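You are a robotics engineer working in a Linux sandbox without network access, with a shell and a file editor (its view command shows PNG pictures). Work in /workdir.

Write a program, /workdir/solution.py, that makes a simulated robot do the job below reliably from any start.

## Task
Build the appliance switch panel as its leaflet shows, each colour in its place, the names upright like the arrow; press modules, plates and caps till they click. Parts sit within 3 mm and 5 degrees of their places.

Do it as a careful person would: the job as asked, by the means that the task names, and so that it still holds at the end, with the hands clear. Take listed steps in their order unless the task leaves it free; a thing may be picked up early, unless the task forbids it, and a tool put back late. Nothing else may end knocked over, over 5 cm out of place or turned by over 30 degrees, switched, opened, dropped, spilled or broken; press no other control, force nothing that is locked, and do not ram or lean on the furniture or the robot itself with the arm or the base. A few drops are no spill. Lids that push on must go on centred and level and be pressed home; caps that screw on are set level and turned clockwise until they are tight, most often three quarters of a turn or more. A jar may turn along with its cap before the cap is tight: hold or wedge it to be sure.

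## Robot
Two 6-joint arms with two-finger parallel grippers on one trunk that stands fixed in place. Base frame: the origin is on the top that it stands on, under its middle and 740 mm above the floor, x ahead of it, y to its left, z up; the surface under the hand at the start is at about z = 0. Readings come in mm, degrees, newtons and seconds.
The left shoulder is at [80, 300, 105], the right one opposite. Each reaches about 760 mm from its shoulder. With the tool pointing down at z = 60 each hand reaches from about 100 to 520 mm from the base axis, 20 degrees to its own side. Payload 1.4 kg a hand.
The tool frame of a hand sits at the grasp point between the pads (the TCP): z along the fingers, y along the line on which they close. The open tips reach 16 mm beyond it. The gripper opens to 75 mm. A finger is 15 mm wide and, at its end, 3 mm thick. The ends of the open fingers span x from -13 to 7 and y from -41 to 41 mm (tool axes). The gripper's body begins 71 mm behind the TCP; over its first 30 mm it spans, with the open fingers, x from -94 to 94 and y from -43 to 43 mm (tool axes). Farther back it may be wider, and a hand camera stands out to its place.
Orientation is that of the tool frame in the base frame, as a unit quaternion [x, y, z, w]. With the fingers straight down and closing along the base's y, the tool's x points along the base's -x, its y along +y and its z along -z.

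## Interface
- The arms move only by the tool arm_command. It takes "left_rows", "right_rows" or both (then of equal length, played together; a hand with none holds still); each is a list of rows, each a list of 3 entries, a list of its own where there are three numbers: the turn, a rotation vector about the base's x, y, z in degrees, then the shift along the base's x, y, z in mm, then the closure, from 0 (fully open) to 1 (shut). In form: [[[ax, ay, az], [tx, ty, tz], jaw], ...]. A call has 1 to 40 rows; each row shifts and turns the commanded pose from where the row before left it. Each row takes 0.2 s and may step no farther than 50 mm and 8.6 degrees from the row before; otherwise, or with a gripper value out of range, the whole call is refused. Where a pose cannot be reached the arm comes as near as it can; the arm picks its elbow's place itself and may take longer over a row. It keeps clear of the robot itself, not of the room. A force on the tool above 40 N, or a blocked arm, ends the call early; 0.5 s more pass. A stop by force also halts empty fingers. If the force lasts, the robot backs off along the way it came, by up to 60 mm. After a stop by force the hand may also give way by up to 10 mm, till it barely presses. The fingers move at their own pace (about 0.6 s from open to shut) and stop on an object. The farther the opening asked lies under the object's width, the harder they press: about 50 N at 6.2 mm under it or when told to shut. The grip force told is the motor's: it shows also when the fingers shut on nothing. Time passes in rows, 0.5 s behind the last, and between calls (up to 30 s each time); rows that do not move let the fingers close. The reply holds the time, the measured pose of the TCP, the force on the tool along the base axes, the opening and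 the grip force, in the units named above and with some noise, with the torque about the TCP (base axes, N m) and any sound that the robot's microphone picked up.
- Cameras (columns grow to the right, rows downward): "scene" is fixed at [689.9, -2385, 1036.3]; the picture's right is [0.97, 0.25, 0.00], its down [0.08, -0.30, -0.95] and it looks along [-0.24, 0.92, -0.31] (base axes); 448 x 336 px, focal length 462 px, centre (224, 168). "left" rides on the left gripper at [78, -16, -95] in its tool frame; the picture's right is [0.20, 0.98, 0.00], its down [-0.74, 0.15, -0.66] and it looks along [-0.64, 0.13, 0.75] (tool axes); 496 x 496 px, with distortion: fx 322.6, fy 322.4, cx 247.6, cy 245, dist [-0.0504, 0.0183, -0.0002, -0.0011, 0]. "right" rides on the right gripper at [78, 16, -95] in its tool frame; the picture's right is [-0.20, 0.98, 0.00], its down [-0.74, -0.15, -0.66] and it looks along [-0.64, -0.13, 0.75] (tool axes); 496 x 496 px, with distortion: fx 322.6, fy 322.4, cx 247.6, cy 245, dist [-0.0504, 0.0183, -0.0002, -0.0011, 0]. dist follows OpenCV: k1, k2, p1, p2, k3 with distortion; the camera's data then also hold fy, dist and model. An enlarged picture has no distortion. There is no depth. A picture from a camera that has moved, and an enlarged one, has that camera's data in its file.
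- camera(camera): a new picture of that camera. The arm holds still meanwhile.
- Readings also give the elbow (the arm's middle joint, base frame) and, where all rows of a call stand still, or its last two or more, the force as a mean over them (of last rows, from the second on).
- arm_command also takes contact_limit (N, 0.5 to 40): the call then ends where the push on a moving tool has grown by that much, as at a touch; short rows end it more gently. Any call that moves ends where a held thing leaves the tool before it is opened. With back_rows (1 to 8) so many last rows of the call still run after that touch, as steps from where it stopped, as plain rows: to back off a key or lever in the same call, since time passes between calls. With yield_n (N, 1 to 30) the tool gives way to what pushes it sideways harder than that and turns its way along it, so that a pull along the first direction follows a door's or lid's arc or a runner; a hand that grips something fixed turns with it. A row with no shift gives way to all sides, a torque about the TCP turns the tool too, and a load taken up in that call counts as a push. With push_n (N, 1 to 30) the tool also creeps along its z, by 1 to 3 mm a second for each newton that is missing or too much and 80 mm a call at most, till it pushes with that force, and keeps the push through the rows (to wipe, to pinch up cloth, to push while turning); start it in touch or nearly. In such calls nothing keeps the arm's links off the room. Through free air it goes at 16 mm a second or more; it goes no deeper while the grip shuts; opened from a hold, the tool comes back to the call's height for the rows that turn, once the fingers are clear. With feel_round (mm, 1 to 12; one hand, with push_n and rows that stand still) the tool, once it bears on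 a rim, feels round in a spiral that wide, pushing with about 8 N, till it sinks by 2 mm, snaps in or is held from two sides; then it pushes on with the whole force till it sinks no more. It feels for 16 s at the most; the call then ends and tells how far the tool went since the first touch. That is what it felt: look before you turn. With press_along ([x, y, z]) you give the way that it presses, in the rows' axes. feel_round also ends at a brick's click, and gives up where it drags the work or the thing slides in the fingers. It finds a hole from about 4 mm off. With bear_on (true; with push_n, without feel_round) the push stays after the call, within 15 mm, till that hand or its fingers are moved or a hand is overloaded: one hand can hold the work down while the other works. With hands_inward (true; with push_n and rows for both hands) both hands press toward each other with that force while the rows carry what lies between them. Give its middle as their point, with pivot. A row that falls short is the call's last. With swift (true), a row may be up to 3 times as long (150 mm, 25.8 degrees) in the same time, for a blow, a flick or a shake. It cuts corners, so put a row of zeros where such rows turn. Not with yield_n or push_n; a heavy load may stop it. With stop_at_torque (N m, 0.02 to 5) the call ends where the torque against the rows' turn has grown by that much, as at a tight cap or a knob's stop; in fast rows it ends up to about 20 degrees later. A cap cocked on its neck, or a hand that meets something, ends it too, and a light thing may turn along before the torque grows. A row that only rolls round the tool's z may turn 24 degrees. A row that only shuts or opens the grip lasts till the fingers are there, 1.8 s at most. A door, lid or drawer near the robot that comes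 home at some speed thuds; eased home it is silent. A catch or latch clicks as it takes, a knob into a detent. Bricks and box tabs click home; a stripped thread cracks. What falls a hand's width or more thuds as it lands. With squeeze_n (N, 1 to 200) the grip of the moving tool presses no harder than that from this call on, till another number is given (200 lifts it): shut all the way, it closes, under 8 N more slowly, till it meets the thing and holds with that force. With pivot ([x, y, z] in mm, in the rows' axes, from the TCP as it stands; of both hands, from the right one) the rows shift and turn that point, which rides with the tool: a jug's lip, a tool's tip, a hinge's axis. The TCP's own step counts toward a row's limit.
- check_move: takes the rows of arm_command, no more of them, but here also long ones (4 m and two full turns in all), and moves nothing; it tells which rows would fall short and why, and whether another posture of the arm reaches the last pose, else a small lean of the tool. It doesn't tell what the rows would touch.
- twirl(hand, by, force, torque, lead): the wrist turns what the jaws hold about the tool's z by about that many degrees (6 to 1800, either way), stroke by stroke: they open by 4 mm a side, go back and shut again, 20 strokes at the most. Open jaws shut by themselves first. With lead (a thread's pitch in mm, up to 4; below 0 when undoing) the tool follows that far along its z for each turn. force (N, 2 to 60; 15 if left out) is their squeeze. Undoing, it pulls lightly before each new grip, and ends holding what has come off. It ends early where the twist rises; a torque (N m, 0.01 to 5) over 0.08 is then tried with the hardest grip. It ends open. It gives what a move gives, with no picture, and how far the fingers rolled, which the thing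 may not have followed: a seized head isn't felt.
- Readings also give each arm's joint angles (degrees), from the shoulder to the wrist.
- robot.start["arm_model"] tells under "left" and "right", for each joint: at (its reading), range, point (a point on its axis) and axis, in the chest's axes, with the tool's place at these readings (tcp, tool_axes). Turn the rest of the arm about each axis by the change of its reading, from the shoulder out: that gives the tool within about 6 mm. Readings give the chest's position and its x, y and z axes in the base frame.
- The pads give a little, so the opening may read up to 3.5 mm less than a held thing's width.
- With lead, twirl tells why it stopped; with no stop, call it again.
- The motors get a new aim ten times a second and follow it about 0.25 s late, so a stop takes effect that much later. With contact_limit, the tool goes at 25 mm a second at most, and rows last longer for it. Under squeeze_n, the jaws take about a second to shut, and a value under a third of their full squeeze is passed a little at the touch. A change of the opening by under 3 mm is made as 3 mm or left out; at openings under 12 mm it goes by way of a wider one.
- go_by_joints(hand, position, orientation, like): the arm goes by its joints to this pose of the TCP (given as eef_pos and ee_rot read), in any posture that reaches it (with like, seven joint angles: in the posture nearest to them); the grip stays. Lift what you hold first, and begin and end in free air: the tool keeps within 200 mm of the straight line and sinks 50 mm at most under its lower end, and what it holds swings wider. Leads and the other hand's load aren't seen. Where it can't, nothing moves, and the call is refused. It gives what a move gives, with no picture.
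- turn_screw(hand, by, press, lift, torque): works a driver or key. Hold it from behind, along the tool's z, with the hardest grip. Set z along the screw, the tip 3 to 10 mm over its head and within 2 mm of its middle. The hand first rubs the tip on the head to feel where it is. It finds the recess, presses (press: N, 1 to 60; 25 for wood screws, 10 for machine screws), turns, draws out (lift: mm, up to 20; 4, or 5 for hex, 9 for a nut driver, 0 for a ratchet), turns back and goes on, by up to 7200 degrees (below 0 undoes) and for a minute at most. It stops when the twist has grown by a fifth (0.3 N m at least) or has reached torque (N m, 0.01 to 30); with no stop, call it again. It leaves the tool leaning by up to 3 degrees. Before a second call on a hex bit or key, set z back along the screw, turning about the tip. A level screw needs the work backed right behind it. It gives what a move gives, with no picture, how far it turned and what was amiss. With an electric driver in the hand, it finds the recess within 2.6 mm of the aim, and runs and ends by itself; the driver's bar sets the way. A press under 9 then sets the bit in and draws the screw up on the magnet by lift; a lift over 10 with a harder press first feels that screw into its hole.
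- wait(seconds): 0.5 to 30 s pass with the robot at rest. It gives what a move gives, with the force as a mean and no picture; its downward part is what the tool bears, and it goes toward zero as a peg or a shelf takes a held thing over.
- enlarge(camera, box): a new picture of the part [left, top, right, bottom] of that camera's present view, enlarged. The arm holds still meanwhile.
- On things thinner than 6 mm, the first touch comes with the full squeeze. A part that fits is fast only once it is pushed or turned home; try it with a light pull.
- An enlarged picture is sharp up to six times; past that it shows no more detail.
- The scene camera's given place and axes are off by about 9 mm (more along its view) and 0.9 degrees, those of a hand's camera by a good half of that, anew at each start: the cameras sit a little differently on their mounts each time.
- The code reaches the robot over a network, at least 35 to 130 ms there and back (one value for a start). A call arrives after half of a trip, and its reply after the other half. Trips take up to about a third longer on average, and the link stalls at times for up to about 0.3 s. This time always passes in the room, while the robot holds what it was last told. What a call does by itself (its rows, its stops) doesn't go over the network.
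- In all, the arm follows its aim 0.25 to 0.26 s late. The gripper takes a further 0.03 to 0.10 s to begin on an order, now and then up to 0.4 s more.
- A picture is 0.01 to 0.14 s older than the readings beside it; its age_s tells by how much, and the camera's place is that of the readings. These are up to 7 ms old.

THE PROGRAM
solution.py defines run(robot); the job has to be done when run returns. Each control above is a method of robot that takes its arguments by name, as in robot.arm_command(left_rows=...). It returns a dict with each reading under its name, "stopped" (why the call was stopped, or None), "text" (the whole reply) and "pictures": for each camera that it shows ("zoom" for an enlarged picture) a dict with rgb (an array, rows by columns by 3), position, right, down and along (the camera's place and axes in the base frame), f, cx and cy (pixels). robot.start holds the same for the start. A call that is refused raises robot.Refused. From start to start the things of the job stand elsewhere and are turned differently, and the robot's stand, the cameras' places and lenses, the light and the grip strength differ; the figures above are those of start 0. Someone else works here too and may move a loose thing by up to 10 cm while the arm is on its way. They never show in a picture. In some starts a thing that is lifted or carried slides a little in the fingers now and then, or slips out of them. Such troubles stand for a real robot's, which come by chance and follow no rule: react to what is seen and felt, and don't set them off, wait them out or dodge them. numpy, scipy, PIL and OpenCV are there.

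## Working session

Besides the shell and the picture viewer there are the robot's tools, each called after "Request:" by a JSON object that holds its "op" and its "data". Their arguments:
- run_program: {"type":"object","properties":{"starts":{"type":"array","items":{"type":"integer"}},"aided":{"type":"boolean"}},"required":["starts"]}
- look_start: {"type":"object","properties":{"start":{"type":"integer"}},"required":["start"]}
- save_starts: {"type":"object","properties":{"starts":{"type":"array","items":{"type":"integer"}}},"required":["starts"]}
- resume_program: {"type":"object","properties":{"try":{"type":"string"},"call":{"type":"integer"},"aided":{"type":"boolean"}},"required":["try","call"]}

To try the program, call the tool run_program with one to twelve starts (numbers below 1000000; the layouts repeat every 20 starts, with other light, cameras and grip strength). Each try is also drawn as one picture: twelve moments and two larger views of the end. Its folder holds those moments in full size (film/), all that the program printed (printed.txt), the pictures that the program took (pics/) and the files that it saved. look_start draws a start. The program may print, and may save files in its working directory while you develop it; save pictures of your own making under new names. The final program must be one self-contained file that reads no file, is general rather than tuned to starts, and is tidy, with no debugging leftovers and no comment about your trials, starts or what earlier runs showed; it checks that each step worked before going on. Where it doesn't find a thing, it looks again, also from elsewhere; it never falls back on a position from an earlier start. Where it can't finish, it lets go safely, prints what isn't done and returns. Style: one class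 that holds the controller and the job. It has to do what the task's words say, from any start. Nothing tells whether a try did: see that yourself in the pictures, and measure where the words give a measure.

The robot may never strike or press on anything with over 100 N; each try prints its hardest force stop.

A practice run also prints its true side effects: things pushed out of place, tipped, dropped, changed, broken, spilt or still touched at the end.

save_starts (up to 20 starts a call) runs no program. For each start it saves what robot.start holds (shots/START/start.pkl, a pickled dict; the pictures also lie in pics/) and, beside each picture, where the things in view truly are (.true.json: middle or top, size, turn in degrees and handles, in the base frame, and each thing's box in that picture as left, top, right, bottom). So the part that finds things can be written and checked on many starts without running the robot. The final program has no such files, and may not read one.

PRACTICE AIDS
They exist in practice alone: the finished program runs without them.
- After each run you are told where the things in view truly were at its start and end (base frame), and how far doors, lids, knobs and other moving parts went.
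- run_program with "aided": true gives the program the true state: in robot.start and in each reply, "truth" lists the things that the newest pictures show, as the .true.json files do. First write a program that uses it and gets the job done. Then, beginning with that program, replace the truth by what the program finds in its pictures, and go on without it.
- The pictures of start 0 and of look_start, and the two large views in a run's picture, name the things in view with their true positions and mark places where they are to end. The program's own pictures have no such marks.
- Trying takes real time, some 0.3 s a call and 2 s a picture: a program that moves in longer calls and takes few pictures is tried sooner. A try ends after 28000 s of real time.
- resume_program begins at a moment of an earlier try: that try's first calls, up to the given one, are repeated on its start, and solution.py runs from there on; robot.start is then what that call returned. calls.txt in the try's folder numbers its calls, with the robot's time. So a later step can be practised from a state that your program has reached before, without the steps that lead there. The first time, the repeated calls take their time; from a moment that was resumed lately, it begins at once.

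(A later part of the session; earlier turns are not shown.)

```bash
cd /workdir/dev; cat p1_model.py
```

```text
"""Builds the appliance switch panel with the right arm, guided by its hand camera.

The arm's readings are too coarse for the fits of this kit, so every picture is matched against
an edge model of the kit. That gives the hand's true pose, and the joints are nudged until the
part stands over its place.

Poses are 4 x 4 matrices in mm. Unless said otherwise they are in the kit's frame: origin on the
table under the panel's middle, y along the panel's arrow, z up. A part's own frame lies in the
middle of its underside.
"""
import itertools
from types import SimpleNamespace

import cv2
import numpy as np
from scipy.spatial import ConvexHull
from scipy.spatial.transform import Rotation

# Dimensions of the kit (mm).
BOARD_TOP, RAIL_TOP, RACK_TOP, TILE_TOP, BOX_TOP, PIN_TOP = 12.0, 20.0, 26.0, 34.1, 65.8, 72.0
SWITCH_ROW, FUSE_ROW = 40.0, -40.0
WINDOWS = (-42.0, -14.0, 14.0, 42.0)
ARROW, LABEL_ROW = (-95.1, 60.4), -80.0
RACK_HOLES = ((-165.0, -9.0), (-165.0, 27.0), (-165.0, 63.0), (-165.0, 99.0))
FRAME_HIGH, PLATE_HIGH, CAP_HIGH, FUSE_HIGH = 7.0, 12.0, 16.0, 25.0
FLANGE_LOW, FLANGE_TOP, MODULE_HIGH = 22.3, 30.2, 38.0
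FRAME_SEAT, MODULE_SEAT, PLATE_SEAT, FUSE_SEAT, CAP_SEAT, RACK_SEAT = 66.0, 51.0, 73.3, 72.5, 89.0, 15.3

# The gripper, in the tool's frame.
FINGER_TIP, FINGER_HALF, FULL_OPENING = 16.0, 6.0, 75.0

# The six joints: how stiff they are (N mm a degree), and how much each counts in comparing postures.
STIFFNESS = np.radians([80e3, 80e3, 80e3, 10e3, 10e3, 10e3])
FRICTION = np.array([0.55, 1.05, 0.7, 0.7, 0.7, 0.65])     # degrees that a joint trails its command
POSTURE_SCALE = np.array([1.0, 1.0, 0.7, 0.5, 0.5, 0.3])

# Colours, as the logarithms of red and of blue against green.
COLOURS = {"red": (0.8, -0.1), "yellow": (0.14, -1.05), "green": (-0.6, -0.4), "blue": (-0.42, 0.48),
           "grey": (-0.03, 0.02), "wood": (0.2, -0.33)}
SWITCH_COLOURS = ("red", "yellow", "green", "blue")

# How each kind of part is handled.
#   count: how many the kit has;  turns: the turns that leave it as it was
#   holds: heading of the hand, width between the pads, and height of the lowest fingertip corner
#   rim: how far above its seat it first meets anything;  catch: the same for its latch, if it has one
#   fit: how well it has to stand over its place (mm along, and degrees about, each axis)
ANY_WAY = tuple(range(0, 360, 30))
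KINDS = {
    "frame": SimpleNamespace(count=2, turns=(0, 180), holds=[(yaw, 52.0, 1.2) for yaw in (0, 180)],
                             squeeze=40, rim=5.0, catch=None, fit=(0.4, 0.4, 1.5, 1.5, 0.8, 0.4)),
    "switch": SimpleNamespace(count=4, turns=(0,), holds=[(yaw, 42.0, FLANGE_LOW + 1.6) for yaw in (0, 180)],
                              squeeze=50, rim=22.0, catch=6.7, fit=(0.35, 0.35, 1.5, 2, 2, 0.9)),
    "holder": SimpleNamespace(count=4, turns=(0, 180), holds=[(yaw, 42.0, FLANGE_LOW + 1.8) for yaw in (0, 180)]
                              + [(yaw, 20.6, FLANGE_TOP + 1.6) for yaw in (90, 270)],
                              squeeze=50, rim=22.0, catch=6.7, fit=(0.35, 0.35, 1.5, 2, 2, 0.9)),
    "plate": SimpleNamespace(count=2, turns=(0, 180), holds=[(yaw, 52.0, 3.0) for yaw in (0, 180)],
                             squeeze=50, rim=8.0, catch=3.0, fit=(0.4, 0.4, 1.5, 1.5, 0.8, 0.4)),
    "fuse": SimpleNamespace(count=4, turns=ANY_WAY, holds=[(yaw, 6.2, 17.5) for yaw in ANY_WAY],
                            squeeze=25, rim=16.5, catch=None, fit=(0.22, 0.22, 1.5, 2, 2, 20)),
    "cap": SimpleNamespace(count=4, turns=ANY_WAY, holds=[(yaw, 15.0, 7.0) for yaw in ANY_WAY],
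                           squeeze=45, rim=8.5, catch=3.0, fit=(0.3, 0.3, 1.5, 2, 2, 20)),
}

# How far the pose of a thing that rests on a known level may stray in a fit.
ON_LEVEL = (3, 3, 0.02, 0.02, 0.02, 3)

# The points of the board that the hand looks at in a search: first those that show all of it.
STATIONS = [(220, -30), (240, 60), (-240, 60), (-240, -60), (0, 0), (330, -40), (-330, 20), (120, -110), (-120, -110),
            (120, 100), (-120, 100), (400, 60), (380, -150), (240, -180), (60, -190), (-400, -60), (-400, 100)]


def pose(turn=np.eye(3), at=(0, 0, 0)):
    matrix = np.eye(4)
    matrix[:3, :3], matrix[:3, 3] = turn, at
    return matrix


def shift(x=0.0, y=0.0, z=0.0):
    return pose(at=(x, y, z))


def spin(axis, degrees):
    return pose(Rotation.from_euler(axis, degrees, degrees=True).as_matrix())


def inverse(matrix):
    return pose(matrix[:3, :3].T, -matrix[:3, :3].T @ matrix[:3, 3])


def carry(matrix, points):
    return np.asarray(points, float) @ matrix[:3, :3].T + matrix[:3, 3]


def from_twist(twist):
    """The pose of a shift (mm) and a rotation vector (degrees)."""
    return pose(Rotation.from_rotvec(twist[3:], degrees=True).as_matrix(), twist[:3])


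def to_twist(matrix):
    return np.r_[matrix[:3, 3], Rotation.from_matrix(matrix[:3, :3]).as_rotvec(degrees=True)]


def gap(now, goal):
    """The shift and turn that take one pose to another, along the axes both are given in."""
    return to_twist(pose(goal[:3, :3] @ now[:3, :3].T, goal[:3, 3] - now[:3, 3]))


def moved(matrix, step):
    """The pose that lies such a gap away."""
    return pose(from_twist(step)[:3, :3] @ matrix[:3, :3], matrix[:3, 3] + step[:3])


def squared(matrix):
    """The rotation nearest to a rounded one."""
    left, _, right = np.linalg.svd(np.asarray(matrix, float))
    return left @ right


def heading(matrix):
    return np.degrees(np.arctan2(matrix[1, 0], matrix[0, 0]))


def lean(matrix):
    return np.degrees(np.arccos(np.clip(matrix[2, 2], -1, 1)))


def levelled(matrix):
    return shift(*matrix[:3, 3]) @ spin("z", heading(matrix))


def pointing_down(yaw, pitch):
    """The tool looking along the heading yaw, its fingers leaning forward by pitch."""
    return spin("z", yaw) @ spin("y", 180 - pitch)


# A shape is a list of edge points, of upright cylinders and of convex solids that hide what lies
# behind them. An edge point is its place, its direction, the normals of the two faces that meet
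# there, and the radius by which the edge is rounded.

def new_shape(step=1.5):
    return SimpleNamespace(edges=[], posts=[], solids=[], corners=[], cores=[], step=step)


def add_edge(shape, start, end, face_a=(0, 0, 0), face_b=(0, 0, 0), radius=0.0):
    start, end = np.array(start, float), np.array(end, float)
    length = np.linalg.norm(end - start)
    way, margin = (end - start) / length, min(1.0, 0.3 * length)
    for along in np.linspace(margin, length - margin, max(2, int(length / shape.step))):
        shape.edges.append([*(start + along * way), *way, *face_a, *face_b, radius])


def add_rectangle(shape, x, y, wide, deep, z, up=1, outward=1, radius=0.0):
    corners = [(x + a * wide / 2, y + b * deep / 2, z) for a, b in ((-1, -1), (1, -1), (1, 1), (-1, 1))]
    for k, side in enumerate(((0, -1, 0), (1, 0, 0), (0, 1, 0), (-1, 0, 0))):
        add_edge(shape, corners[k], corners[(k + 1) % 4], np.multiply(side, outward), (0, 0, up), radius)


def add_ring(shape, x, y, radius, z):
    for angle in np.linspace(0, 2 * np.pi, max(20, int(2 * np.pi * radius / shape.step)), endpoint=False):
        c, s = np.cos(angle), np.sin(angle)
        shape.edges.append([x + radius * c, y + radius * s, z, -s, c, 0, *[0] * 7])


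def add_solid(shape, corners):
    shape.solids.append(np.unique(ConvexHull(corners).equations.round(5), axis=0))
    shape.corners.extend(corners)
    shape.cores.append(np.mean(corners, axis=0))


def add_block(shape, x, y, wide, deep, low, high):
    add_solid(shape, list(itertools.product((x - wide / 2, x + wide / 2), (y - deep / 2, y + deep / 2), (low, high))))


def add_outline(shape, x, y, wide, deep, low, high, radius=0.0):
    add_rectangle(shape, x, y, wide, deep, high, 1, 1, radius)
    add_rectangle(shape, x, y, wide, deep, low, -1, 1, radius)
    for a, b in itertools.product((-1, 1), repeat=2):
        corner = x + a * wide / 2, y + b * deep / 2
        add_edge(shape, (*corner, low), (*corner, high), (a, 0, 0), (0, b, 0), radius)


def add_box(shape, x, y, wide, deep, low, high, radius=0.0):
    add_outline(shape, x, y, wide, deep, low, high, radius)
    add_block(shape, x, y, wide, deep, low, high)


def add_post(shape, x, y, radius, low, high):
    shape.posts.append((x, y, radius, low, high))
    angles = np.linspace(0, 2 * np.pi, 12, endpoint=False)
    add_solid(shape, [(x + radius * np.cos(a), y + radius * np.sin(a), z) for a in angles for z in (low, high)])


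def finished(shape):
    shape.edges, shape.corners = np.array(shape.edges, float).reshape(-1, 13), np.array(shape.corners, float)
    return shape


def board_shape():
    shape = new_shape(3.0)
    add_box(shape, 0, 0, 740, 250, 0, BOARD_TOP)
    for x in (-350, -220, 220, 350):
        add_box(shape, x, 45.8, 8, 143.6, BOARD_TOP, RAIL_TOP)
    add_box(shape, -165, 45.1, 24.2, 140.3, BOARD_TOP, RACK_TOP)
    return finished(shape)


def panel_shape():
    shape = new_shape(2.0)
    add_box(shape, 0, 0, 230, 190, BOARD_TOP, TILE_TOP, 0.8)
    add_rectangle(shape, *ARROW, 26.1, 40.5, TILE_TOP)
    for y in (SWITCH_ROW, FUSE_ROW):
        add_outline(shape, 0, y, 146, 52, TILE_TOP, BOX_TOP, 0.5)
        add_rectangle(shape, 0, y, 116, 44, BOX_TOP, 1, -1, 0.5)
        for side in (-1, 1):
            add_block(shape, 0, y + 24 * side, 146, 4, TILE_TOP, BOX_TOP)
            add_block(shape, 65.5 * side, y, 15, 52, TILE_TOP, BOX_TOP)
            add_post(shape, 65 * side, y, 2.4, BOX_TOP, BOX_TOP + 3)
    return finished(shape)


def grid_shape(high, window_deep, underside, radius):
    """A frame or a front plate: a slab with four windows whose walls end at the underside."""
    shape = new_shape(2.0)
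    add_outline(shape, 0, 0, 146, 52, 0, high, radius)
    for x in WINDOWS:
        add_rectangle(shape, x, 0, 21.9, window_deep, high, 1, -1, radius)
        add_rectangle(shape, x, 0, 21.9, window_deep, underside, -1, -1, radius)
    for side in (-1, 1):
        add_block(shape, 0, side * (52 + window_deep) / 4, 146, (52 - window_deep) / 2, 0, high)
        add_block(shape, 63 * side, 0, 20, 52, 0, high)
        if underside == 0:
            add_ring(shape, 65 * side, 0, 2.6, high)
    for x in (-28, 0, 28):
        add_block(shape, x, 0, 6, 52, underside, high)
    return finished(shape)


def module_shape(has_hole):
    shape = new_shape(1.2)
    add_box(shape, 0, 0, 21, 32, 0, FLANGE_LOW, 1.6)
    add_box(shape, 0, 0, 26, 42, FLANGE_LOW, FLANGE_TOP, 0.3)
    if has_hole:
        add_box(shape, 0, 0, 20.6, 29.8, FLANGE_TOP, MODULE_HIGH, 0.3)
        add_ring(shape, 0, 0, 3.6, MODULE_HIGH)
    else:
        add_box(shape, 0, 0, 20.9, 29.9, FLANGE_TOP, MODULE_HIGH + 0.6, 1.5)
    return finished(shape)


def fuse_shape():
    shape = new_shape(0.5)
    add_post(shape, 0, 0, 2.98, 5.5, 19.5)
    for low, high in ((0.5, 5.5), (19.5, FUSE_HIGH - 0.6)):
        add_post(shape, 0, 0, 3.12, low, high)
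        add_ring(shape, 0, 0, 3.12, low)
        add_ring(shape, 0, 0, 3.12, high)
    add_ring(shape, 0, 0, 2.5, FUSE_HIGH)
    shape.corners.append((0, 0, 0))
    return finished(shape)


def cap_shape():
    shape = new_shape(0.7)
    add_post(shape, 0, 0, 7.45, 0, CAP_HIGH - 1)
    for radius, z in ((7.2, 0), (7.5, CAP_HIGH - 1), (6.5, CAP_HIGH)):
        add_ring(shape, 0, 0, radius, z)
    shape.corners.append((0, 0, CAP_HIGH))
    return finished(shape)


def gripper_shape(opening):
    shape = new_shape(1.0)
    for side in (-1, 1):
        def at(x, y, z):
            return x, side * (opening / 2 + y), z
        for start, end in (((-6, 0, 15.5), (-47.1, 2.4, -30)), ((5, 0.5, 16), (-5, 0.5, 16)),
                           ((6, 3.1, 15), (5.5, 8.2, -11.3)), ((5.5, 8.2, -11.3), (5.5, 19.4, -38)),
                           ((6, 0, 15), (7.6, 2.2, -38)), ((6, 0.3, 16), (6, 2.8, 16))):
            add_edge(shape, at(*start), at(*end))
        knee = [at(x, y, -11.3) for x in (7.5, -31) for y in (0.5, 8.8)]
        add_solid(shape, knee + [at(x, y, 16.6) for x in (6.6, -6.6) for y in (-0.4, 3.6)])
        add_solid(shape, knee + [at(x, y, -64) for x in (9, -80) for y in (2, 32)])
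    add_block(shape, -30, 0, 110, 180, -110, -58)
    return finished(shape)


SHAPES = {
    "board": board_shape(),
    "panel": panel_shape(),
    "frame": grid_shape(FRAME_HIGH, 32.9, 0, 0.4),
    "plate": grid_shape(PLATE_HIGH, 31.5, PLATE_HIGH - 3, 0.2),
    "switch": module_shape(False),
    "holder": module_shape(True),
    "fuse": fuse_shape(),
    "cap": cap_shape(),
}


def new_thing(kind, place):
    return SimpleNamespace(kind=kind, shape=SHAPES[kind], pose=place, colour=None, placed=False)


def leaflet_steps(order, labels):
    """The slots of each step of the leaflet. A slot's base is the slot whose part carries it."""
    def slot(kind, x, y, z, base=None, colour=None):
        name = f"{colour + ' ' if colour else ''}{kind} {WINDOWS.index(x) + 1 if x else 1 + (y < 0)}"
        return SimpleNamespace(name=name, kind=kind, place=shift(x, y, z), base=base, colour=colour, thing=None)

    frames = [slot("frame", 0, y, FRAME_SEAT) for y in (SWITCH_ROW, FUSE_ROW)]
    switches = [slot("switch", x, SWITCH_ROW, MODULE_SEAT, frames[0], colour) for x, colour in zip(WINDOWS, order)]
    holders = [slot("holder", x, FUSE_ROW, MODULE_SEAT, frames[1]) for x in WINDOWS]
    plates = [slot("plate", 0, y, PLATE_SEAT, frame) for y, frame in zip((SWITCH_ROW, FUSE_ROW), frames)]
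    fuses = [slot("fuse", x, FUSE_ROW, FUSE_SEAT, holder, label) for x, holder, label in zip(WINDOWS, holders, labels)]
    caps = [slot("cap", x, FUSE_ROW, CAP_SEAT, holder) for x, holder in zip(WINDOWS, holders)]
    return [frames, switches[::-1], holders[::-1], plates, fuses[::-1], caps[::-1]]


def hand_points(opening):
    """Points all over the fingers, the gripper's body and the camera, in the tool's frame."""
    points = [(x, y, z) for x in np.linspace(-94, 94, 12) for y in np.linspace(-43, 43, 5) for z in (-66, -100)]
    for up in (0, 2, 4, 7, 10, 14, 19, 25, 32, 42, 54, 68):
        thick = np.interp(up, (0, 27, 80), (3.1, 8.2, 30))
        points += [(x, side * (opening / 2 + y), FINGER_TIP - up) for side in (-1, 1) for y in (0.05 * up, thick)
                   for x in np.linspace(-FINGER_HALF - 0.9 * up, FINGER_HALF, 5 + up // 6)]
    return np.array(points)


def distance_to(shape, points):
    """About how near points in a shape's frame come to its solids; below 0 if one is inside."""
    near = points[((points > shape.corners.min(0) - 10) & (points < shape.corners.max(0) + 10)).all(1)]
    return min([10.0] + [(near @ planes[:, :3].T + planes[:, 3]).max(1).min() for planes in shape.solids if len(near)])


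def edge_points(shape, eye):
    """A shape's edges from an eye in its frame: sharp places, places as drawn, and directions."""
    edges = shape.edges
    sharp, way, face_a, face_b, radius = np.split(edges, (3, 6, 9, 12), axis=1)
    ray, both = eye - sharp, face_a + face_b
    rim = np.cross(way, ray)
    rim *= np.sign((rim * both).sum(1, keepdims=True)) / np.maximum(np.linalg.norm(rim, axis=1, keepdims=True), 1e-9)
    crease = ((ray * face_a).sum(1) > 0) & ((ray * face_b).sum(1) > 0)
    drawn = sharp + radius * (np.where(crease[:, None], both * np.sqrt(0.5), rim) - both)
    for x, y, size, low, high in shape.posts:
        toward = np.arctan2(eye[1] - y, eye[0] - x)
        aside = np.arccos(size / max(np.hypot(eye[0] - x, eye[1] - y), size))
        side = np.array([(x + size * np.cos(toward + s * aside), y + size * np.sin(toward + s * aside), z)
                         for s in (-1, 1) for z in np.arange(low + 0.6, high, shape.step)])
        sharp, drawn = np.vstack([sharp, side]), np.vstack([drawn, side])
        way = np.vstack([way, np.tile((0, 0, 1.0), (len(side), 1))])
    return sharp, drawn, way


def hidden_by(shape, eye, points):
    """Which points a shape's solids hide from an eye, all in the shape's frame."""
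    hidden = np.zeros(len(points), bool)
    low, high = shape.corners.min(0), shape.corners.max(0)
    ray = np.where(np.abs(eye - points) < 1e-9, 1e-9, eye - points)
    a, b = (low - points) / ray, (high - points) / ray
    near = np.nonzero(np.maximum(np.minimum(a, b).max(1), 0) <= np.minimum(np.maximum(a, b).min(1), 1))[0]
    for planes in shape.solids if len(near) else ():
        outside = points[near] @ planes[:, :3].T + planes[:, 3] + 0.25
        rate = ray[near] @ planes[:, :3].T
        cross = -outside / np.where(np.abs(rate) < 1e-9, 1e-9, rate)
        hidden[near] |= np.where(rate < 0, cross, 0).max(1) < np.where(rate >= 0, cross, 1).min(1)
    return hidden


def sample(image, pixels):
    """The image's values at an array of sub-pixel places."""
    flat = pixels.reshape(-1, 2).astype(np.float32)
    grid = np.vstack([flat, np.zeros((-len(flat) % 2048, 2), np.float32)]).reshape(-1, 2048, 2)
    values = cv2.remap(image, grid, None, cv2.INTER_LINEAR, borderMode=cv2.BORDER_REPLICATE)
    return values.reshape(grid.shape[0] * 2048, -1)[:len(flat)].reshape(*pixels.shape[:-1], -1)


def make_view(picture, balance=1.0):
    """A picture without distortion and colour cast, with its gradients and the camera's pose as read."""
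    rgb = np.ascontiguousarray(picture["rgb"])
    focal = np.array([picture["f"], picture.get("fy", picture["f"])], float)
    centre = np.array([picture["cx"], picture["cy"]], float) - 0.5
    if picture.get("dist") is not None:
        lens = np.array([[focal[0], 0, centre[0]], [0, focal[1], centre[1]], [0, 0, 1]])
        maps = cv2.initUndistortRectifyMap(lens, np.array(picture["dist"], float), None, lens,
                                           rgb.shape[1::-1], cv2.CV_32FC1)
        rgb = cv2.remap(rgb, *maps, cv2.INTER_CUBIC, borderMode=cv2.BORDER_REPLICATE)
    smooth = cv2.GaussianBlur(np.float32(rgb * balance), (0, 0), 0.8)
    axes = np.array([picture["right"], picture["down"], picture["along"]], float).T
    return SimpleNamespace(
        rgb=rgb, smooth=smooth, focal=focal, centre=centre, size=np.array(rgb.shape[1::-1]),
        dx=cv2.Sobel(smooth, cv2.CV_32F, 1, 0, scale=1 / 8), dy=cv2.Sobel(smooth, cv2.CV_32F, 0, 1, scale=1 / 8),
        light=cv2.GaussianBlur(smooth.mean(2), (0, 0), 2.0) + 25, read=pose(squared(axes), picture["position"]),
        camera=None, strengths=None)


def project(view, points):
    """The pixels of points given in the camera's frame."""
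    return points[..., :2] / np.maximum(points[..., 2:], 1.0) * view.focal + view.centre


def image_edges(view, points, ways):
    """The pixels and unit normals of edge points given in the camera's frame."""
    pixels = project(view, points)
    along = project(view, points + 0.1 * ways) - pixels
    along /= np.maximum(np.linalg.norm(along, axis=-1, keepdims=True), 1e-9)
    return pixels, np.stack([-along[..., 1], along[..., 0]], axis=-1)


def nearest_edges(view, pixels, normals, reach):
    """How far along its normal each pixel finds an edge of its own direction, and how clearly."""
    offsets = np.arange(-reach - 1, reach + 1.01, 0.5)
    along = np.c_[normals[:, 1], -normals[:, 0]]
    line = pixels[:, None] + offsets[:, None] * normals[:, None]
    band = line[:, :, None] + np.array([-1.5, 0, 1.5])[:, None] * along[:, None, None]
    dx, dy, light = sample(view.dx, band).mean(2), sample(view.dy, band).mean(2), sample(view.light, pixels)
    across = np.linalg.norm(dx * normals[:, None, :1] + dy * normals[:, None, 1:], axis=2) / light
    askew = np.linalg.norm(dx * along[:, None, :1] + dy * along[:, None, 1:], axis=2) / light
    inner = across[:, 1:-1]
    peak = (inner >= across[:, :-2]) & (inner > across[:, 2:]) & (inner > 0.012) & (inner > 1.6 * askew[:, 1:-1])
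    merit = np.where(peak, np.sqrt(inner) * np.exp(-0.5 * (offsets[1:-1] / (0.7 * reach)) ** 2), 0)
    row, best = np.arange(len(pixels)), merit.argmax(1) + 1
    before, top, after = across[row, best - 1], across[row, best], across[row, best + 1]
    distance = offsets[best] + 0.25 * (before - after) / np.minimum(before - 2 * top + after, -1e-9)
    found = merit.max(1) > 0
    return np.where(found, distance, 0), np.where(found, np.minimum(top / 0.05, 1), 0)


def fit_edges(view, points, ways, start, expected, spread, reaches):
    """The pose in the camera's frame at which edge points lie on the picture's edges.

    The expected pose holds it with the given spread along and about its own axes. Returns the
    pose and the share of the points that found their edge.
    """
    fitted, prior, share = start, np.diag(1 / np.square(spread, dtype=float)), 0.0
    zoom = max(1.0, view.focal[0] / 400) ** 0.6
    for reach in reaches if len(points) >= 8 else ():
        seen = carry(fitted, points)
        pixels, normals = image_edges(view, seen, ways @ fitted[:3, :3].T)
        distance, weight = nearest_edges(view, pixels, normals, round(reach * zoom))
        scaled = normals * view.focal / seen[:, 2:]
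        pull = np.c_[scaled, -(scaled * seen[:, :2]).sum(1) / seen[:, 2]] @ fitted[:3, :3]
        rates = np.c_[pull, np.radians(np.cross(points, pull))]
        strayed, step = to_twist(inverse(expected) @ fitted), np.zeros(6)
        for width in (0.6, 0.25, 0.25, 0.25):
            trust = 0.3 * weight / (1 + ((distance - rates @ step) / (width * reach * zoom)) ** 2) ** 2 / zoom ** 2
            step = np.linalg.solve(rates.T @ (rates * trust[:, None]) + prior,
                                   rates.T @ (trust * distance) - prior @ strayed)
        fitted = fitted @ from_twist(step)
        share = float(np.mean(weight * np.exp(-0.5 * ((distance - rates @ step) / zoom) ** 2)))
    return fitted, share


def edge_support(view, pixels, normals):
    """How strongly the picture has an edge of the right direction at or beside each pixel (0 to 1)."""
    if view.strengths is None:
        layers = []
        for angle in np.arange(8) * np.pi / 8:
            c, s = np.cos(angle), np.sin(angle)
            across = np.linalg.norm(c * view.dx + s * view.dy, axis=2)
            askew = np.linalg.norm(c * view.dy - s * view.dx, axis=2)
            strength = np.clip((across - 1.5 * askew) / view.light / 0.07, 0, 1).astype(np.float32)
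            layers.append(cv2.GaussianBlur(strength, (0, 0), 1.2))
        view.strengths = np.array(layers)
    layer = np.rint(np.arctan2(normals[..., 1], normals[..., 0]) * 8 / np.pi).astype(int) % 8
    x, y = np.rint(pixels[..., 0]).astype(int), np.rint(pixels[..., 1]).astype(int)
    inside = (x >= 0) & (x < view.size[0]) & (y >= 0) & (y < view.size[1])
    return view.strengths[layer, np.where(inside, y, 0), np.where(inside, x, 0)] * inside


def best_apart(scores, places, apart, count):
    """The indices of the best scores whose places lie at least so far apart."""
    scores, chosen = scores.astype(float), []
    while len(chosen) < count and scores.max() > 0:
        chosen.append(int(scores.argmax()))
        scores[np.linalg.norm(places - places[chosen[-1]], axis=1) < apart] = 0
    return chosen


def fit_from_afar(view, points, ways, expected, spread, reach, starts=4):
    """Like fit_edges, for edges that may lie up to reach pixels from where they are expected."""
    if len(points) < 8:
        return expected, 0.0
    few = slice(None, None, max(1, len(points) // 400))
    seen = carry(expected, points[few])
    pixels, normals = image_edges(view, seen, ways[few] @ expected[:3, :3].T)
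    slides = np.array(list(itertools.product(np.arange(-reach, reach + 1, 2.0), repeat=2)))
    scores = edge_support(view, pixels + slides[:, None], normals[None]).mean(1)
    depth = 1 / np.mean(1 / seen[:, 2])
    tries = [fit_edges(view, points[few], ways[few], shift(*(slides[k] * depth / view.focal)) @ expected,
                       expected, spread, (10, 8, 6, 4, 3) if reach > 20 else (6, 4, 3))
             for k in best_apart(scores, slides, 7, starts)]
    best = max(tries, key=lambda found: found[1])[0] if tries else expected
    return fit_edges(view, points, ways, best, expected, spread, (4, 3, 2))


def scan(view, shape, rests, centre, radius, count, step=2.0):
    """The poses round a centre at which a shape's edges are best borne out by a view.

    rests are the ways it may lie, as poses over the origin. Each is slid across a level grid.
    """
    cells, margin = int(radius / step), int(np.linalg.norm(shape.corners, axis=1).max() / step) + 2
    line = np.arange(-cells - margin, cells + margin + 1) * step
    ground = np.stack(np.meshgrid(line + centre[0], line + centre[1], [0.0], indexing="ij"), axis=-1)[:, :, 0]
    back, layers, size = inverse(view.camera), {}, 2 * cells + 1
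    ground = carry(back, ground).astype(np.float32)

    def layer(height, *way):
        if (height, *way) not in layers:
            seen = ground + (height * step * back[:3, 2]).astype(np.float32)
            layers[(height, *way)] = edge_support(view, *image_edges(view, seen, np.float32(back[:3, :3] @ way)))
        return layers[(height, *way)]

    best, lying = np.zeros((size, size), np.float32), np.zeros((size, size), int)
    for number, rest in enumerate(rests):
        eye = carry(inverse(shift(*centre) @ rest), view.camera[:3, 3])
        points, _, ways = edge_points(shape, eye)
        shown = np.nonzero(~hidden_by(shape, eye, points))[0]
        shown = shown[::len(shown) // 160 + 1]
        ways = np.rint(2.4 * ways[shown] @ rest[:3, :3].T)
        ways *= np.sign(ways @ (25, 5, 1))[:, None]
        score = np.zeros_like(best)
        for (x, y, z), way in zip(np.rint(carry(rest, points[shown]) / step).astype(int), ways):
            score += layer(z, *way)[margin + x:margin + x + size, margin + y:margin + y + size] / len(shown)
        lying[score > best] = number
        best = np.maximum(best, score)
    places = np.stack(np.meshgrid(line[margin:-margin], line[margin:-margin], indexing="ij"), axis=-1).reshape(-1, 2)
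    return [(shift(*(places[k] + centre)) @ rests[lying.flat[k]], float(best.flat[k]))
            for k in best_apart(best.ravel(), places, 10, count)]


def grid(xs, ys, z):
    return np.array([(x, y, z) for x in xs for y in ys], float)


def colour_names(rgb):
    logs = np.log(np.asarray(rgb, np.float32) + 4)
    apart = (logs[..., ::2] - logs[..., 1:2])[..., None, :] - np.float32(list(COLOURS.values()))
    return np.array(list(COLOURS))[(apart ** 2).sum(-1).argmin(-1)]


def blobs(mask, least):
    """The middles and areas of a mask's patches, the largest first."""
    _, _, stats, middles = cv2.connectedComponentsWithStats(mask.astype(np.uint8))
    found = [(middle, area) for middle, area in zip(middles[1:], stats[1:, cv2.CC_STAT_AREA]) if area >= least]
    return sorted(found, key=lambda blob: -blob[1])


def guess_kits(view):
    """Poses of the kit that put the panel's arrow on something yellow and its tiles on blue, the best first."""
    yellow = np.uint8(colour_names(view.smooth) == "yellow")
    blue = np.clip(4 * np.log((view.smooth[..., 2] + 4) / (view.smooth[..., 0] + 4)) - 0.5, -0.5, 1)
    probes = grid(np.arange(-130, 131, 10), np.arange(-110, 111, 10), TILE_TOP)
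    tiled = (np.abs(probes[:, :2]) < (115, 95)).all(1)
    boxed = (np.abs(probes[:, 0]) < 73) & (np.abs(np.abs(probes[:, 1]) - SWITCH_ROW) < 26)
    probes[boxed, 2] = BOX_TOP
    wanted, guesses = np.where(tiled & ~boxed, 1.0, -1.0), []
    for middle, _ in blobs(cv2.dilate(yellow, np.ones((5, 5))), 80)[:8]:
        ray = view.camera[:3, :3] @ np.r_[(middle - view.centre) / view.focal, 1]
        if ray[2] > -0.2:
            continue
        arrow = view.camera[:3, 3] + ray * (TILE_TOP - view.camera[2, 3]) / ray[2]
        for yaw in range(0, 360, 4):
            kit = shift(*arrow[:2]) @ spin("z", yaw) @ shift(-ARROW[0], -ARROW[1])
            pixels = project(view, carry(inverse(view.camera) @ kit, probes))
            inside = ((pixels > 0) & (pixels < view.size - 1)).all(1)
            guesses.append(((sample(blue, pixels)[:, 0] * wanted * inside).sum(), kit))
    if not guesses:
        return []
    places = np.array([carry(kit, (100, -80, 0)) for _, kit in guesses])
    return [guesses[k][1] for k in best_apart(np.array([score for score, _ in guesses]), places, 25, 3)]


def switch_order(view):
    """The switches' colours in a picture of the leaflet, from the arrow's end on, or None."""
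    names = colour_names(view.smooth)
    patches = {name: blobs(cv2.morphologyEx(np.uint8(names == name), cv2.MORPH_OPEN, np.ones((3, 3))), 20)[:12]
               for name in SWITCH_COLOURS}
    arrows = np.array([middle for middle, _ in blobs(names == "yellow", 12)]).reshape(-1, 2)
    for row in itertools.product(*patches.values()):
        middles, areas = (np.array(column) for column in zip(*row))
        size = np.sqrt(areas.mean())
        if areas.max() > 3 * areas.min() or np.ptp(middles, axis=0).max() > 7 * size:
            continue
        for order in itertools.permutations(range(4)):
            steps = np.diff(middles[list(order)], axis=0)
            step, pitch = steps.mean(0), np.linalg.norm(steps.mean(0))
            arrow = middles[order[0]] + (ARROW[0] - WINDOWS[0]) / (WINDOWS[1] - WINDOWS[0]) * step
            if np.abs(steps - step).max() < 0.25 * pitch and (np.linalg.norm(arrows - arrow, axis=1) < 1.2 * pitch).any():
                return [SWITCH_COLOURS[k] for k in order]
    return None
```

```bash
cd /workdir/dev; cat p2_arm.py
```

```text
class PanelBuilder:
    """The right arm's controller and the job."""

    def __init__(self, robot):
        self.robot = robot
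        self.reply = robot.start
        self.clicked = False

        model = robot.start["arm_model"]["right"]
        self.joint_numbers = [k for k, axis in enumerate(model["axis"]) if np.any(axis)]
        chest = pose(squared(np.array(robot.start["chest axes"]).T), robot.start["chest position"])
        axes = np.array(model["axis"], float)[self.joint_numbers] @ chest[:3, :3].T
        self.joint_axes = axes / np.linalg.norm(axes, axis=1, keepdims=True)
        self.joint_points = carry(chest, np.array(model["point"])[self.joint_numbers])
        self.joint_zero = np.array(model["at"], float)[self.joint_numbers]
        self.joint_range = np.array(model["range"], float)[self.joint_numbers]
        self.tool_zero = chest @ pose(squared(np.array(model["tool_axes"]).T), model["tcp"])

        self.joints = self.read_joints()        # as read
        self.bias = np.zeros(6)                 # true angles less the read ones, over all postures
        self.offsets = np.zeros(6)              # the same in the last picture
        self.sightings = []                     # postures, and the tool's pose as seen in them
        self.aim = self.forward(self.joints)    # the commanded pose, base frame
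        self.lag = np.tile(FRICTION, (2, 1))    # the friction as learnt, each way
        self.jaw = 0.0

        self.kit = np.eye(4)                    # the kit in the base frame
        self.view = make_view(robot.start["pictures"]["right"])
        self.mount = inverse(self.read_tool()) @ self.view.read     # the camera in the tool's frame
        self.balance = np.ones(3)               # takes out the camera's colour cast
        self.things = [new_thing("board", np.eye(4)), new_thing("panel", np.eye(4))]
        self.steps = []
        self.held, self.grip = None, None       # the part in the hand, and its pose in the tool's frame
        self.grip_share = 0.0                   # how well its edges were last seen
        self.grip_width = 0.0

    # ------------------------------------------------------------------ kinematics

    def read_tool(self):
        return pose(Rotation.from_quat(self.reply["right_ee_rot"]).as_matrix(), self.reply["right_eef_pos"])

    def read_joints(self):
        """The joint angles, made finer than they are told by the tool's pose."""
        angles = np.array(self.reply["right_joint angles"], float)[self.joint_numbers]
        tool, rates = self.forward(angles), self.jacobian(angles)
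        weights = np.r_[[10.0] * 3, [14.0] * 3]
        system = np.vstack([rates * weights[:, None], 14 * np.eye(6)])
        wanted = np.r_[gap(tool, self.read_tool()) * weights, np.zeros(6)]
        return angles + np.linalg.lstsq(system, wanted, rcond=None)[0]

    def links(self, angles):
        """The motion of each link from the model's posture, from the shoulder out."""
        turns = Rotation.from_rotvec(self.joint_axes * (angles - self.joint_zero)[:, None], degrees=True).as_matrix()
        steps = [pose(turn, point - turn @ point) for turn, point in zip(turns, self.joint_points)]
        return list(itertools.accumulate(steps, np.matmul))

    def forward(self, angles):
        return self.links(angles)[-1] @ self.tool_zero

    def jacobian(self, angles, point=None):
        """The shift of a point on the tool (the TCP by default) and the turn for a degree of each joint."""
        links = self.links(angles)
        point = (links[-1] @ self.tool_zero)[:3, 3] if point is None else point
        axes = np.array([link[:3, :3] @ axis for link, axis in zip(links, self.joint_axes)])
        places = np.array([carry(link, place) for link, place in zip(links, self.joint_points)])
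        return np.c_[np.radians(np.cross(axes, point - places)), axes].T

    def solve(self, goal, angles):
        """The joint angles near the given ones for a tool pose in the base frame, or None."""
        angles = np.array(angles, float)
        for _ in range(40):
            error = gap(self.forward(angles), goal)
            if np.abs(error).max() < 0.005:
                return angles
            rates = self.jacobian(angles)
            step = np.linalg.solve(rates.T @ rates + 1e-4 * np.eye(6), rates.T @ error)
            angles += step / max(1.0, np.abs(step).max() / 20)
            angles[2] = max(angles[2], 15.0)
        return None

    def posture(self, tool, margin=1.5):
        """The readings at which the tool truly has this pose, or None if the arm can't take it."""
        goal = self.kit @ tool
        bearing = np.degrees(np.arctan2(*(goal[:2, 3] - self.joint_points[0, :2])[::-1]))
        roll = (bearing - heading(goal)) % 360 - 180
        angles = self.solve(goal, (bearing, 20, 85, 65, 90, roll))
        if angles is None:
            return None
        angles -= self.offsets
        inside = (angles > self.joint_range[:, 0] + margin) & (angles < self.joint_range[:, 1] - margin)
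        return angles if inside.all() and angles[2] > 20 + 2.5 * margin else None

    def easy_posture(self, tool):
        """Like posture, but the tool leans outward as far as it must to get to its place."""
        outward = inverse(self.kit)[:3, :3] @ np.r_[(self.kit @ tool)[:2, 3] - self.joint_points[0, :2], 0]
        hinge = np.cross(outward, (0, 0, 1)) / np.linalg.norm(outward)
        for tilt in range(0, 61, 2):
            angles = self.posture(moved(tool, np.r_[0, 0, 0, hinge * tilt]), 3)
            if angles is not None:
                return angles
        raise RuntimeError("a place is out of the arm's reach")

    def learn(self, tool):
        """Takes in the tool's pose as seen. Each new posture refines the kit's place and the joints' bias."""
        if all(np.linalg.norm((angles - self.joints) * POSTURE_SCALE) > 8 for angles, _ in self.sightings):
            self.sightings.append((self.joints, tool))
            weights, priors = np.array([1, 1, 1, 3, 3, 3.0]), np.r_[0.7, 0.7, 0.7, 0.3, 0.3, 0.3, 0, 0, 0.05, 1, 1, 0]
            for _ in range(3):
                rates, errors = [np.diag(priors)], [-priors * np.r_[self.bias, to_twist(
                    self.kit @ spin("z", -heading(self.kit)))]]
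                for angles, seen in self.sightings:
                    kit_rates = np.eye(6)
                    kit_rates[:3, 3:] = np.radians(np.cross(np.eye(3), self.kit[:3, :3] @ seen[:3, 3])).T
                    rates.append(np.c_[self.jacobian(angles + self.bias), -kit_rates] * weights[:, None])
                    errors.append(gap(self.forward(angles + self.bias), self.kit @ seen) * weights)
                step = np.linalg.lstsq(np.vstack(rates), np.concatenate(errors), rcond=None)[0]
                self.bias, self.kit = self.bias + step[:6], moved(self.kit, step[6:])
        angles = self.solve(self.kit @ tool, self.joints + self.bias)
        self.offsets = self.bias if angles is None else angles - self.joints

    def tool_at(self, angles):
        return inverse(self.kit) @ self.forward(angles + self.offsets)

    def rates_at(self, point):
        """The shift of a point that rides with the tool, and the turn, for a degree of each joint."""
        rates = self.jacobian(self.joints + self.offsets, carry(self.kit, point))
        return np.kron(np.eye(2), self.kit[:3, :3].T) @ rates

    @property
    def tool(self):
        return self.tool_at(self.joints)

    @property
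    def opening(self):
        return self.reply["right_gripper_width"]

    # ------------------------------------------------------------------ motion

    def take_reply(self, reply):
        self.reply = self.listen(reply)
        self.joints = self.read_joints()

    def listen(self, reply):
        self.clicked |= any(line.startswith("heard") and ("snap" in line or "click" in line)
                            for line in reply["text"].splitlines())
        return reply

    def play(self, postures, **options):
        """Commands one posture a row, putting in more rows where a step would be too long."""
        rows = []
        for angles in postures:
            goal = self.forward(angles)
            step = gap(self.aim, goal)
            count = int(max(np.linalg.norm(step[:3]) / 45, np.linalg.norm(step[3:]) / 8)) + 1
            rows += [[(step[3:] / count).tolist(), (step[:3] / count).tolist(), self.jaw]] * count
            self.aim = goal
        for first in range(0, len(rows), 40):
            self.take_reply(self.robot.arm_command(right_rows=rows[first:first + 40], **options))
            short = self.reply["stopped"] or "out of reach" in self.reply["text"]
            if short:
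                self.aim = self.forward(self.joints)
            if short and not self.reply["stopped"]:
                self.anchor()
            if self.held and self.opening < self.grip_width - 3:
                raise LookupError("it slipped out of the fingers")
            if short:
                return False
        return True

    def anchor(self):
        """Commands the present aim outright, so that the rows that follow start from a known pose."""
        try:
            self.take_reply(self.robot.go_by_joints(
                hand="right", position=self.aim[:3, 3].tolist(), like=list(self.reply["right_joint angles"]),
                orientation=Rotation.from_matrix(self.aim[:3, :3]).as_quat().tolist()))
        except self.robot.Refused:
            pass

    def lead(self, step):
        """What the command has to add to a step of the joints to overcome their friction."""
        return np.where(step > 0, self.lag[0], -self.lag[1]) * (step != 0)

    def follow(self, postures, pace=25.0):
        """Goes through the postures at so many mm a row, with the joints' friction made up for."""
        path = [self.joints]
        for goal in postures:
            start, step = path[-1], gap(self.forward(path[-1]), self.forward(goal))
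            count = int(max(np.linalg.norm(step[:3]) / pace, np.abs(goal - start).max() / 7)) + 1
            path += [start + (goal - start) * k / count for k in range(1, count + 1)]
        aims = []
        for before, angles in zip(path, path[1:]):
            step = angles - before
            aims.append(angles + 0.7 * self.lead(step) * np.minimum(np.abs(step) / 0.15, 1))
        return self.play(aims + [aims[-1], path[-1]])

    def straight(self, tool, pace=12.0):
        """Moves the tool along a straight line to a pose."""
        start = self.tool
        step = gap(start, tool)
        count = int(np.linalg.norm(step[:3]) / 12) + 1
        stops = [moved(start, step * k / count) for k in range(1, count + 1)]
        postures = [self.posture(stop) for stop in stops]
        return self.follow([self.easy_posture(stop) if angles is None else angles
                            for stop, angles in zip(stops, postures)], pace)

    def raised(self, tool):
        """The tool's pose, lifted until the fingers and what they hold pass over everything on the board."""
        tops = [carry(thing.pose, thing.shape.corners)[:, 2].max() for thing in self.things if thing is not self.held]
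        low = carry(tool, carry(self.grip, self.held.shape.corners) if self.held else [(0, 0, FINGER_TIP)])
        return shift(z=max(0.0, max(tops, default=0.0) + 24 - low[:, 2].min())) @ tool

    def travel(self, tool):
        """Rises clear of everything and swings across to a pose, or to above it if it lies lower."""
        start, end = self.raised(self.tool), self.raised(tool)
        if start[2, 3] > self.tool[2, 3] + 3:
            self.straight(start, 25.0)
        self.offsets, self.lag = self.bias, (self.lag + FRICTION) / 2
        first, last, across = self.joints, self.easy_posture(end), []
        for share in np.linspace(0, 1, int(np.abs(last - first).max() / 6) + 2)[1:-1]:
            between = self.tool_at(first + share * (last - first))
            between[2, 3] = (1 - share) * start[2, 3] + share * end[2, 3]
            across.append(self.easy_posture(self.raised(between)))
        self.follow(across + [last], 30.0)
        self.anchor()

    def lowered(self, point, drop):
        """The posture in which the shoulder alone has lowered a point that rides with the tool."""
        return self.joints - np.eye(6)[1] * drop / self.rates_at(point)[2, 1]

    def sink(self, point, drop):
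        """Lowers a point by the shoulder alone: the other joints stick, so that it keeps its line."""
        goal = self.lowered(point, drop)
        for effort in (0.85, 1.25, 1.65):
            step = np.eye(6)[1] * (goal - self.joints)
            if step[1] * np.sign(drop) < 0.3:
                break
            count, lead = int(abs(step[1]) / 0.3) + 1, effort * FRICTION * np.sign(step)
            self.play([self.joints + step * min(1.0, k / count) + lead for k in range(1, count + 2)])

    def push(self, point, force):
        """Presses straight down at a point, by commanding each joint past its place by its share of the force."""
        return self.play([self.joints - force * np.degrees(self.rates_at(point)[2]) / STIFFNESS] * 4)

    def can_reach(self, angles):
        """Whether the arm keeps clear of the robot's own body in a posture."""
        step = gap(self.aim, self.forward(angles))
        reply = self.robot.check_move(right_rows=[[step[3:].tolist(), step[:3].tolist(), self.jaw]])
        return "robot's body" not in reply["text"]

    def nudge(self, point, error, tolerance):
        """Lessens the error of a point on the tool with a short pulse of a few joints.

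        A joint sticks and then slips by a scattered amount, so only the joints move whose gain
        outweighs their scatter. The pulses' strength is learnt from how far they went.
        """
        rates = self.rates_at(point) / tolerance[:, None]
        wanted, best, step = error / tolerance, np.inf, np.zeros(6)
        for moving in itertools.product((False, True), repeat=6):
            used = rates[:, moving]
            sizes = (used ** 2).sum(0)
            part = np.linalg.solve(used.T @ used + np.diag(0.005 * sizes + 1e-6), used.T @ wanted)
            scatter = np.minimum(0.05 + 0.35 * np.abs(part), 0.16)
            cost = ((wanted - used @ part) ** 2).sum() + 0.6 * (sizes * scatter ** 2).sum()
            if any(moving) and cost < best:
                best, step = cost, np.zeros(6)
                step[list(moving)] = part
        before = self.joints
        self.play([before + step + self.lead(step)] * 2 + [before + step] * 2)
        self.note("      nudge", error, step, self.joints - before, self.lead(step), quiet=True)
        short = np.abs(step) - (self.joints - before) * np.sign(step)
        for k in np.nonzero(step)[0]:
            stuck = short[k] > 0.8 * abs(step[k])
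            change = max(0.12, 0.5 * short[k]) if stuck else 0.5 * short[k]
            way = int(step[k] < 0)
            self.lag[way, k] = np.clip(self.lag[way, k] + np.clip(change, -0.25, 0.25), 0.1, 2 * FRICTION[k])

    def set_opening(self, opening, **options):
        self.jaw = float(np.clip(1 - opening / FULL_OPENING, 0, 1))
        self.play([self.joints] * (6 if options else 3), **options)
```

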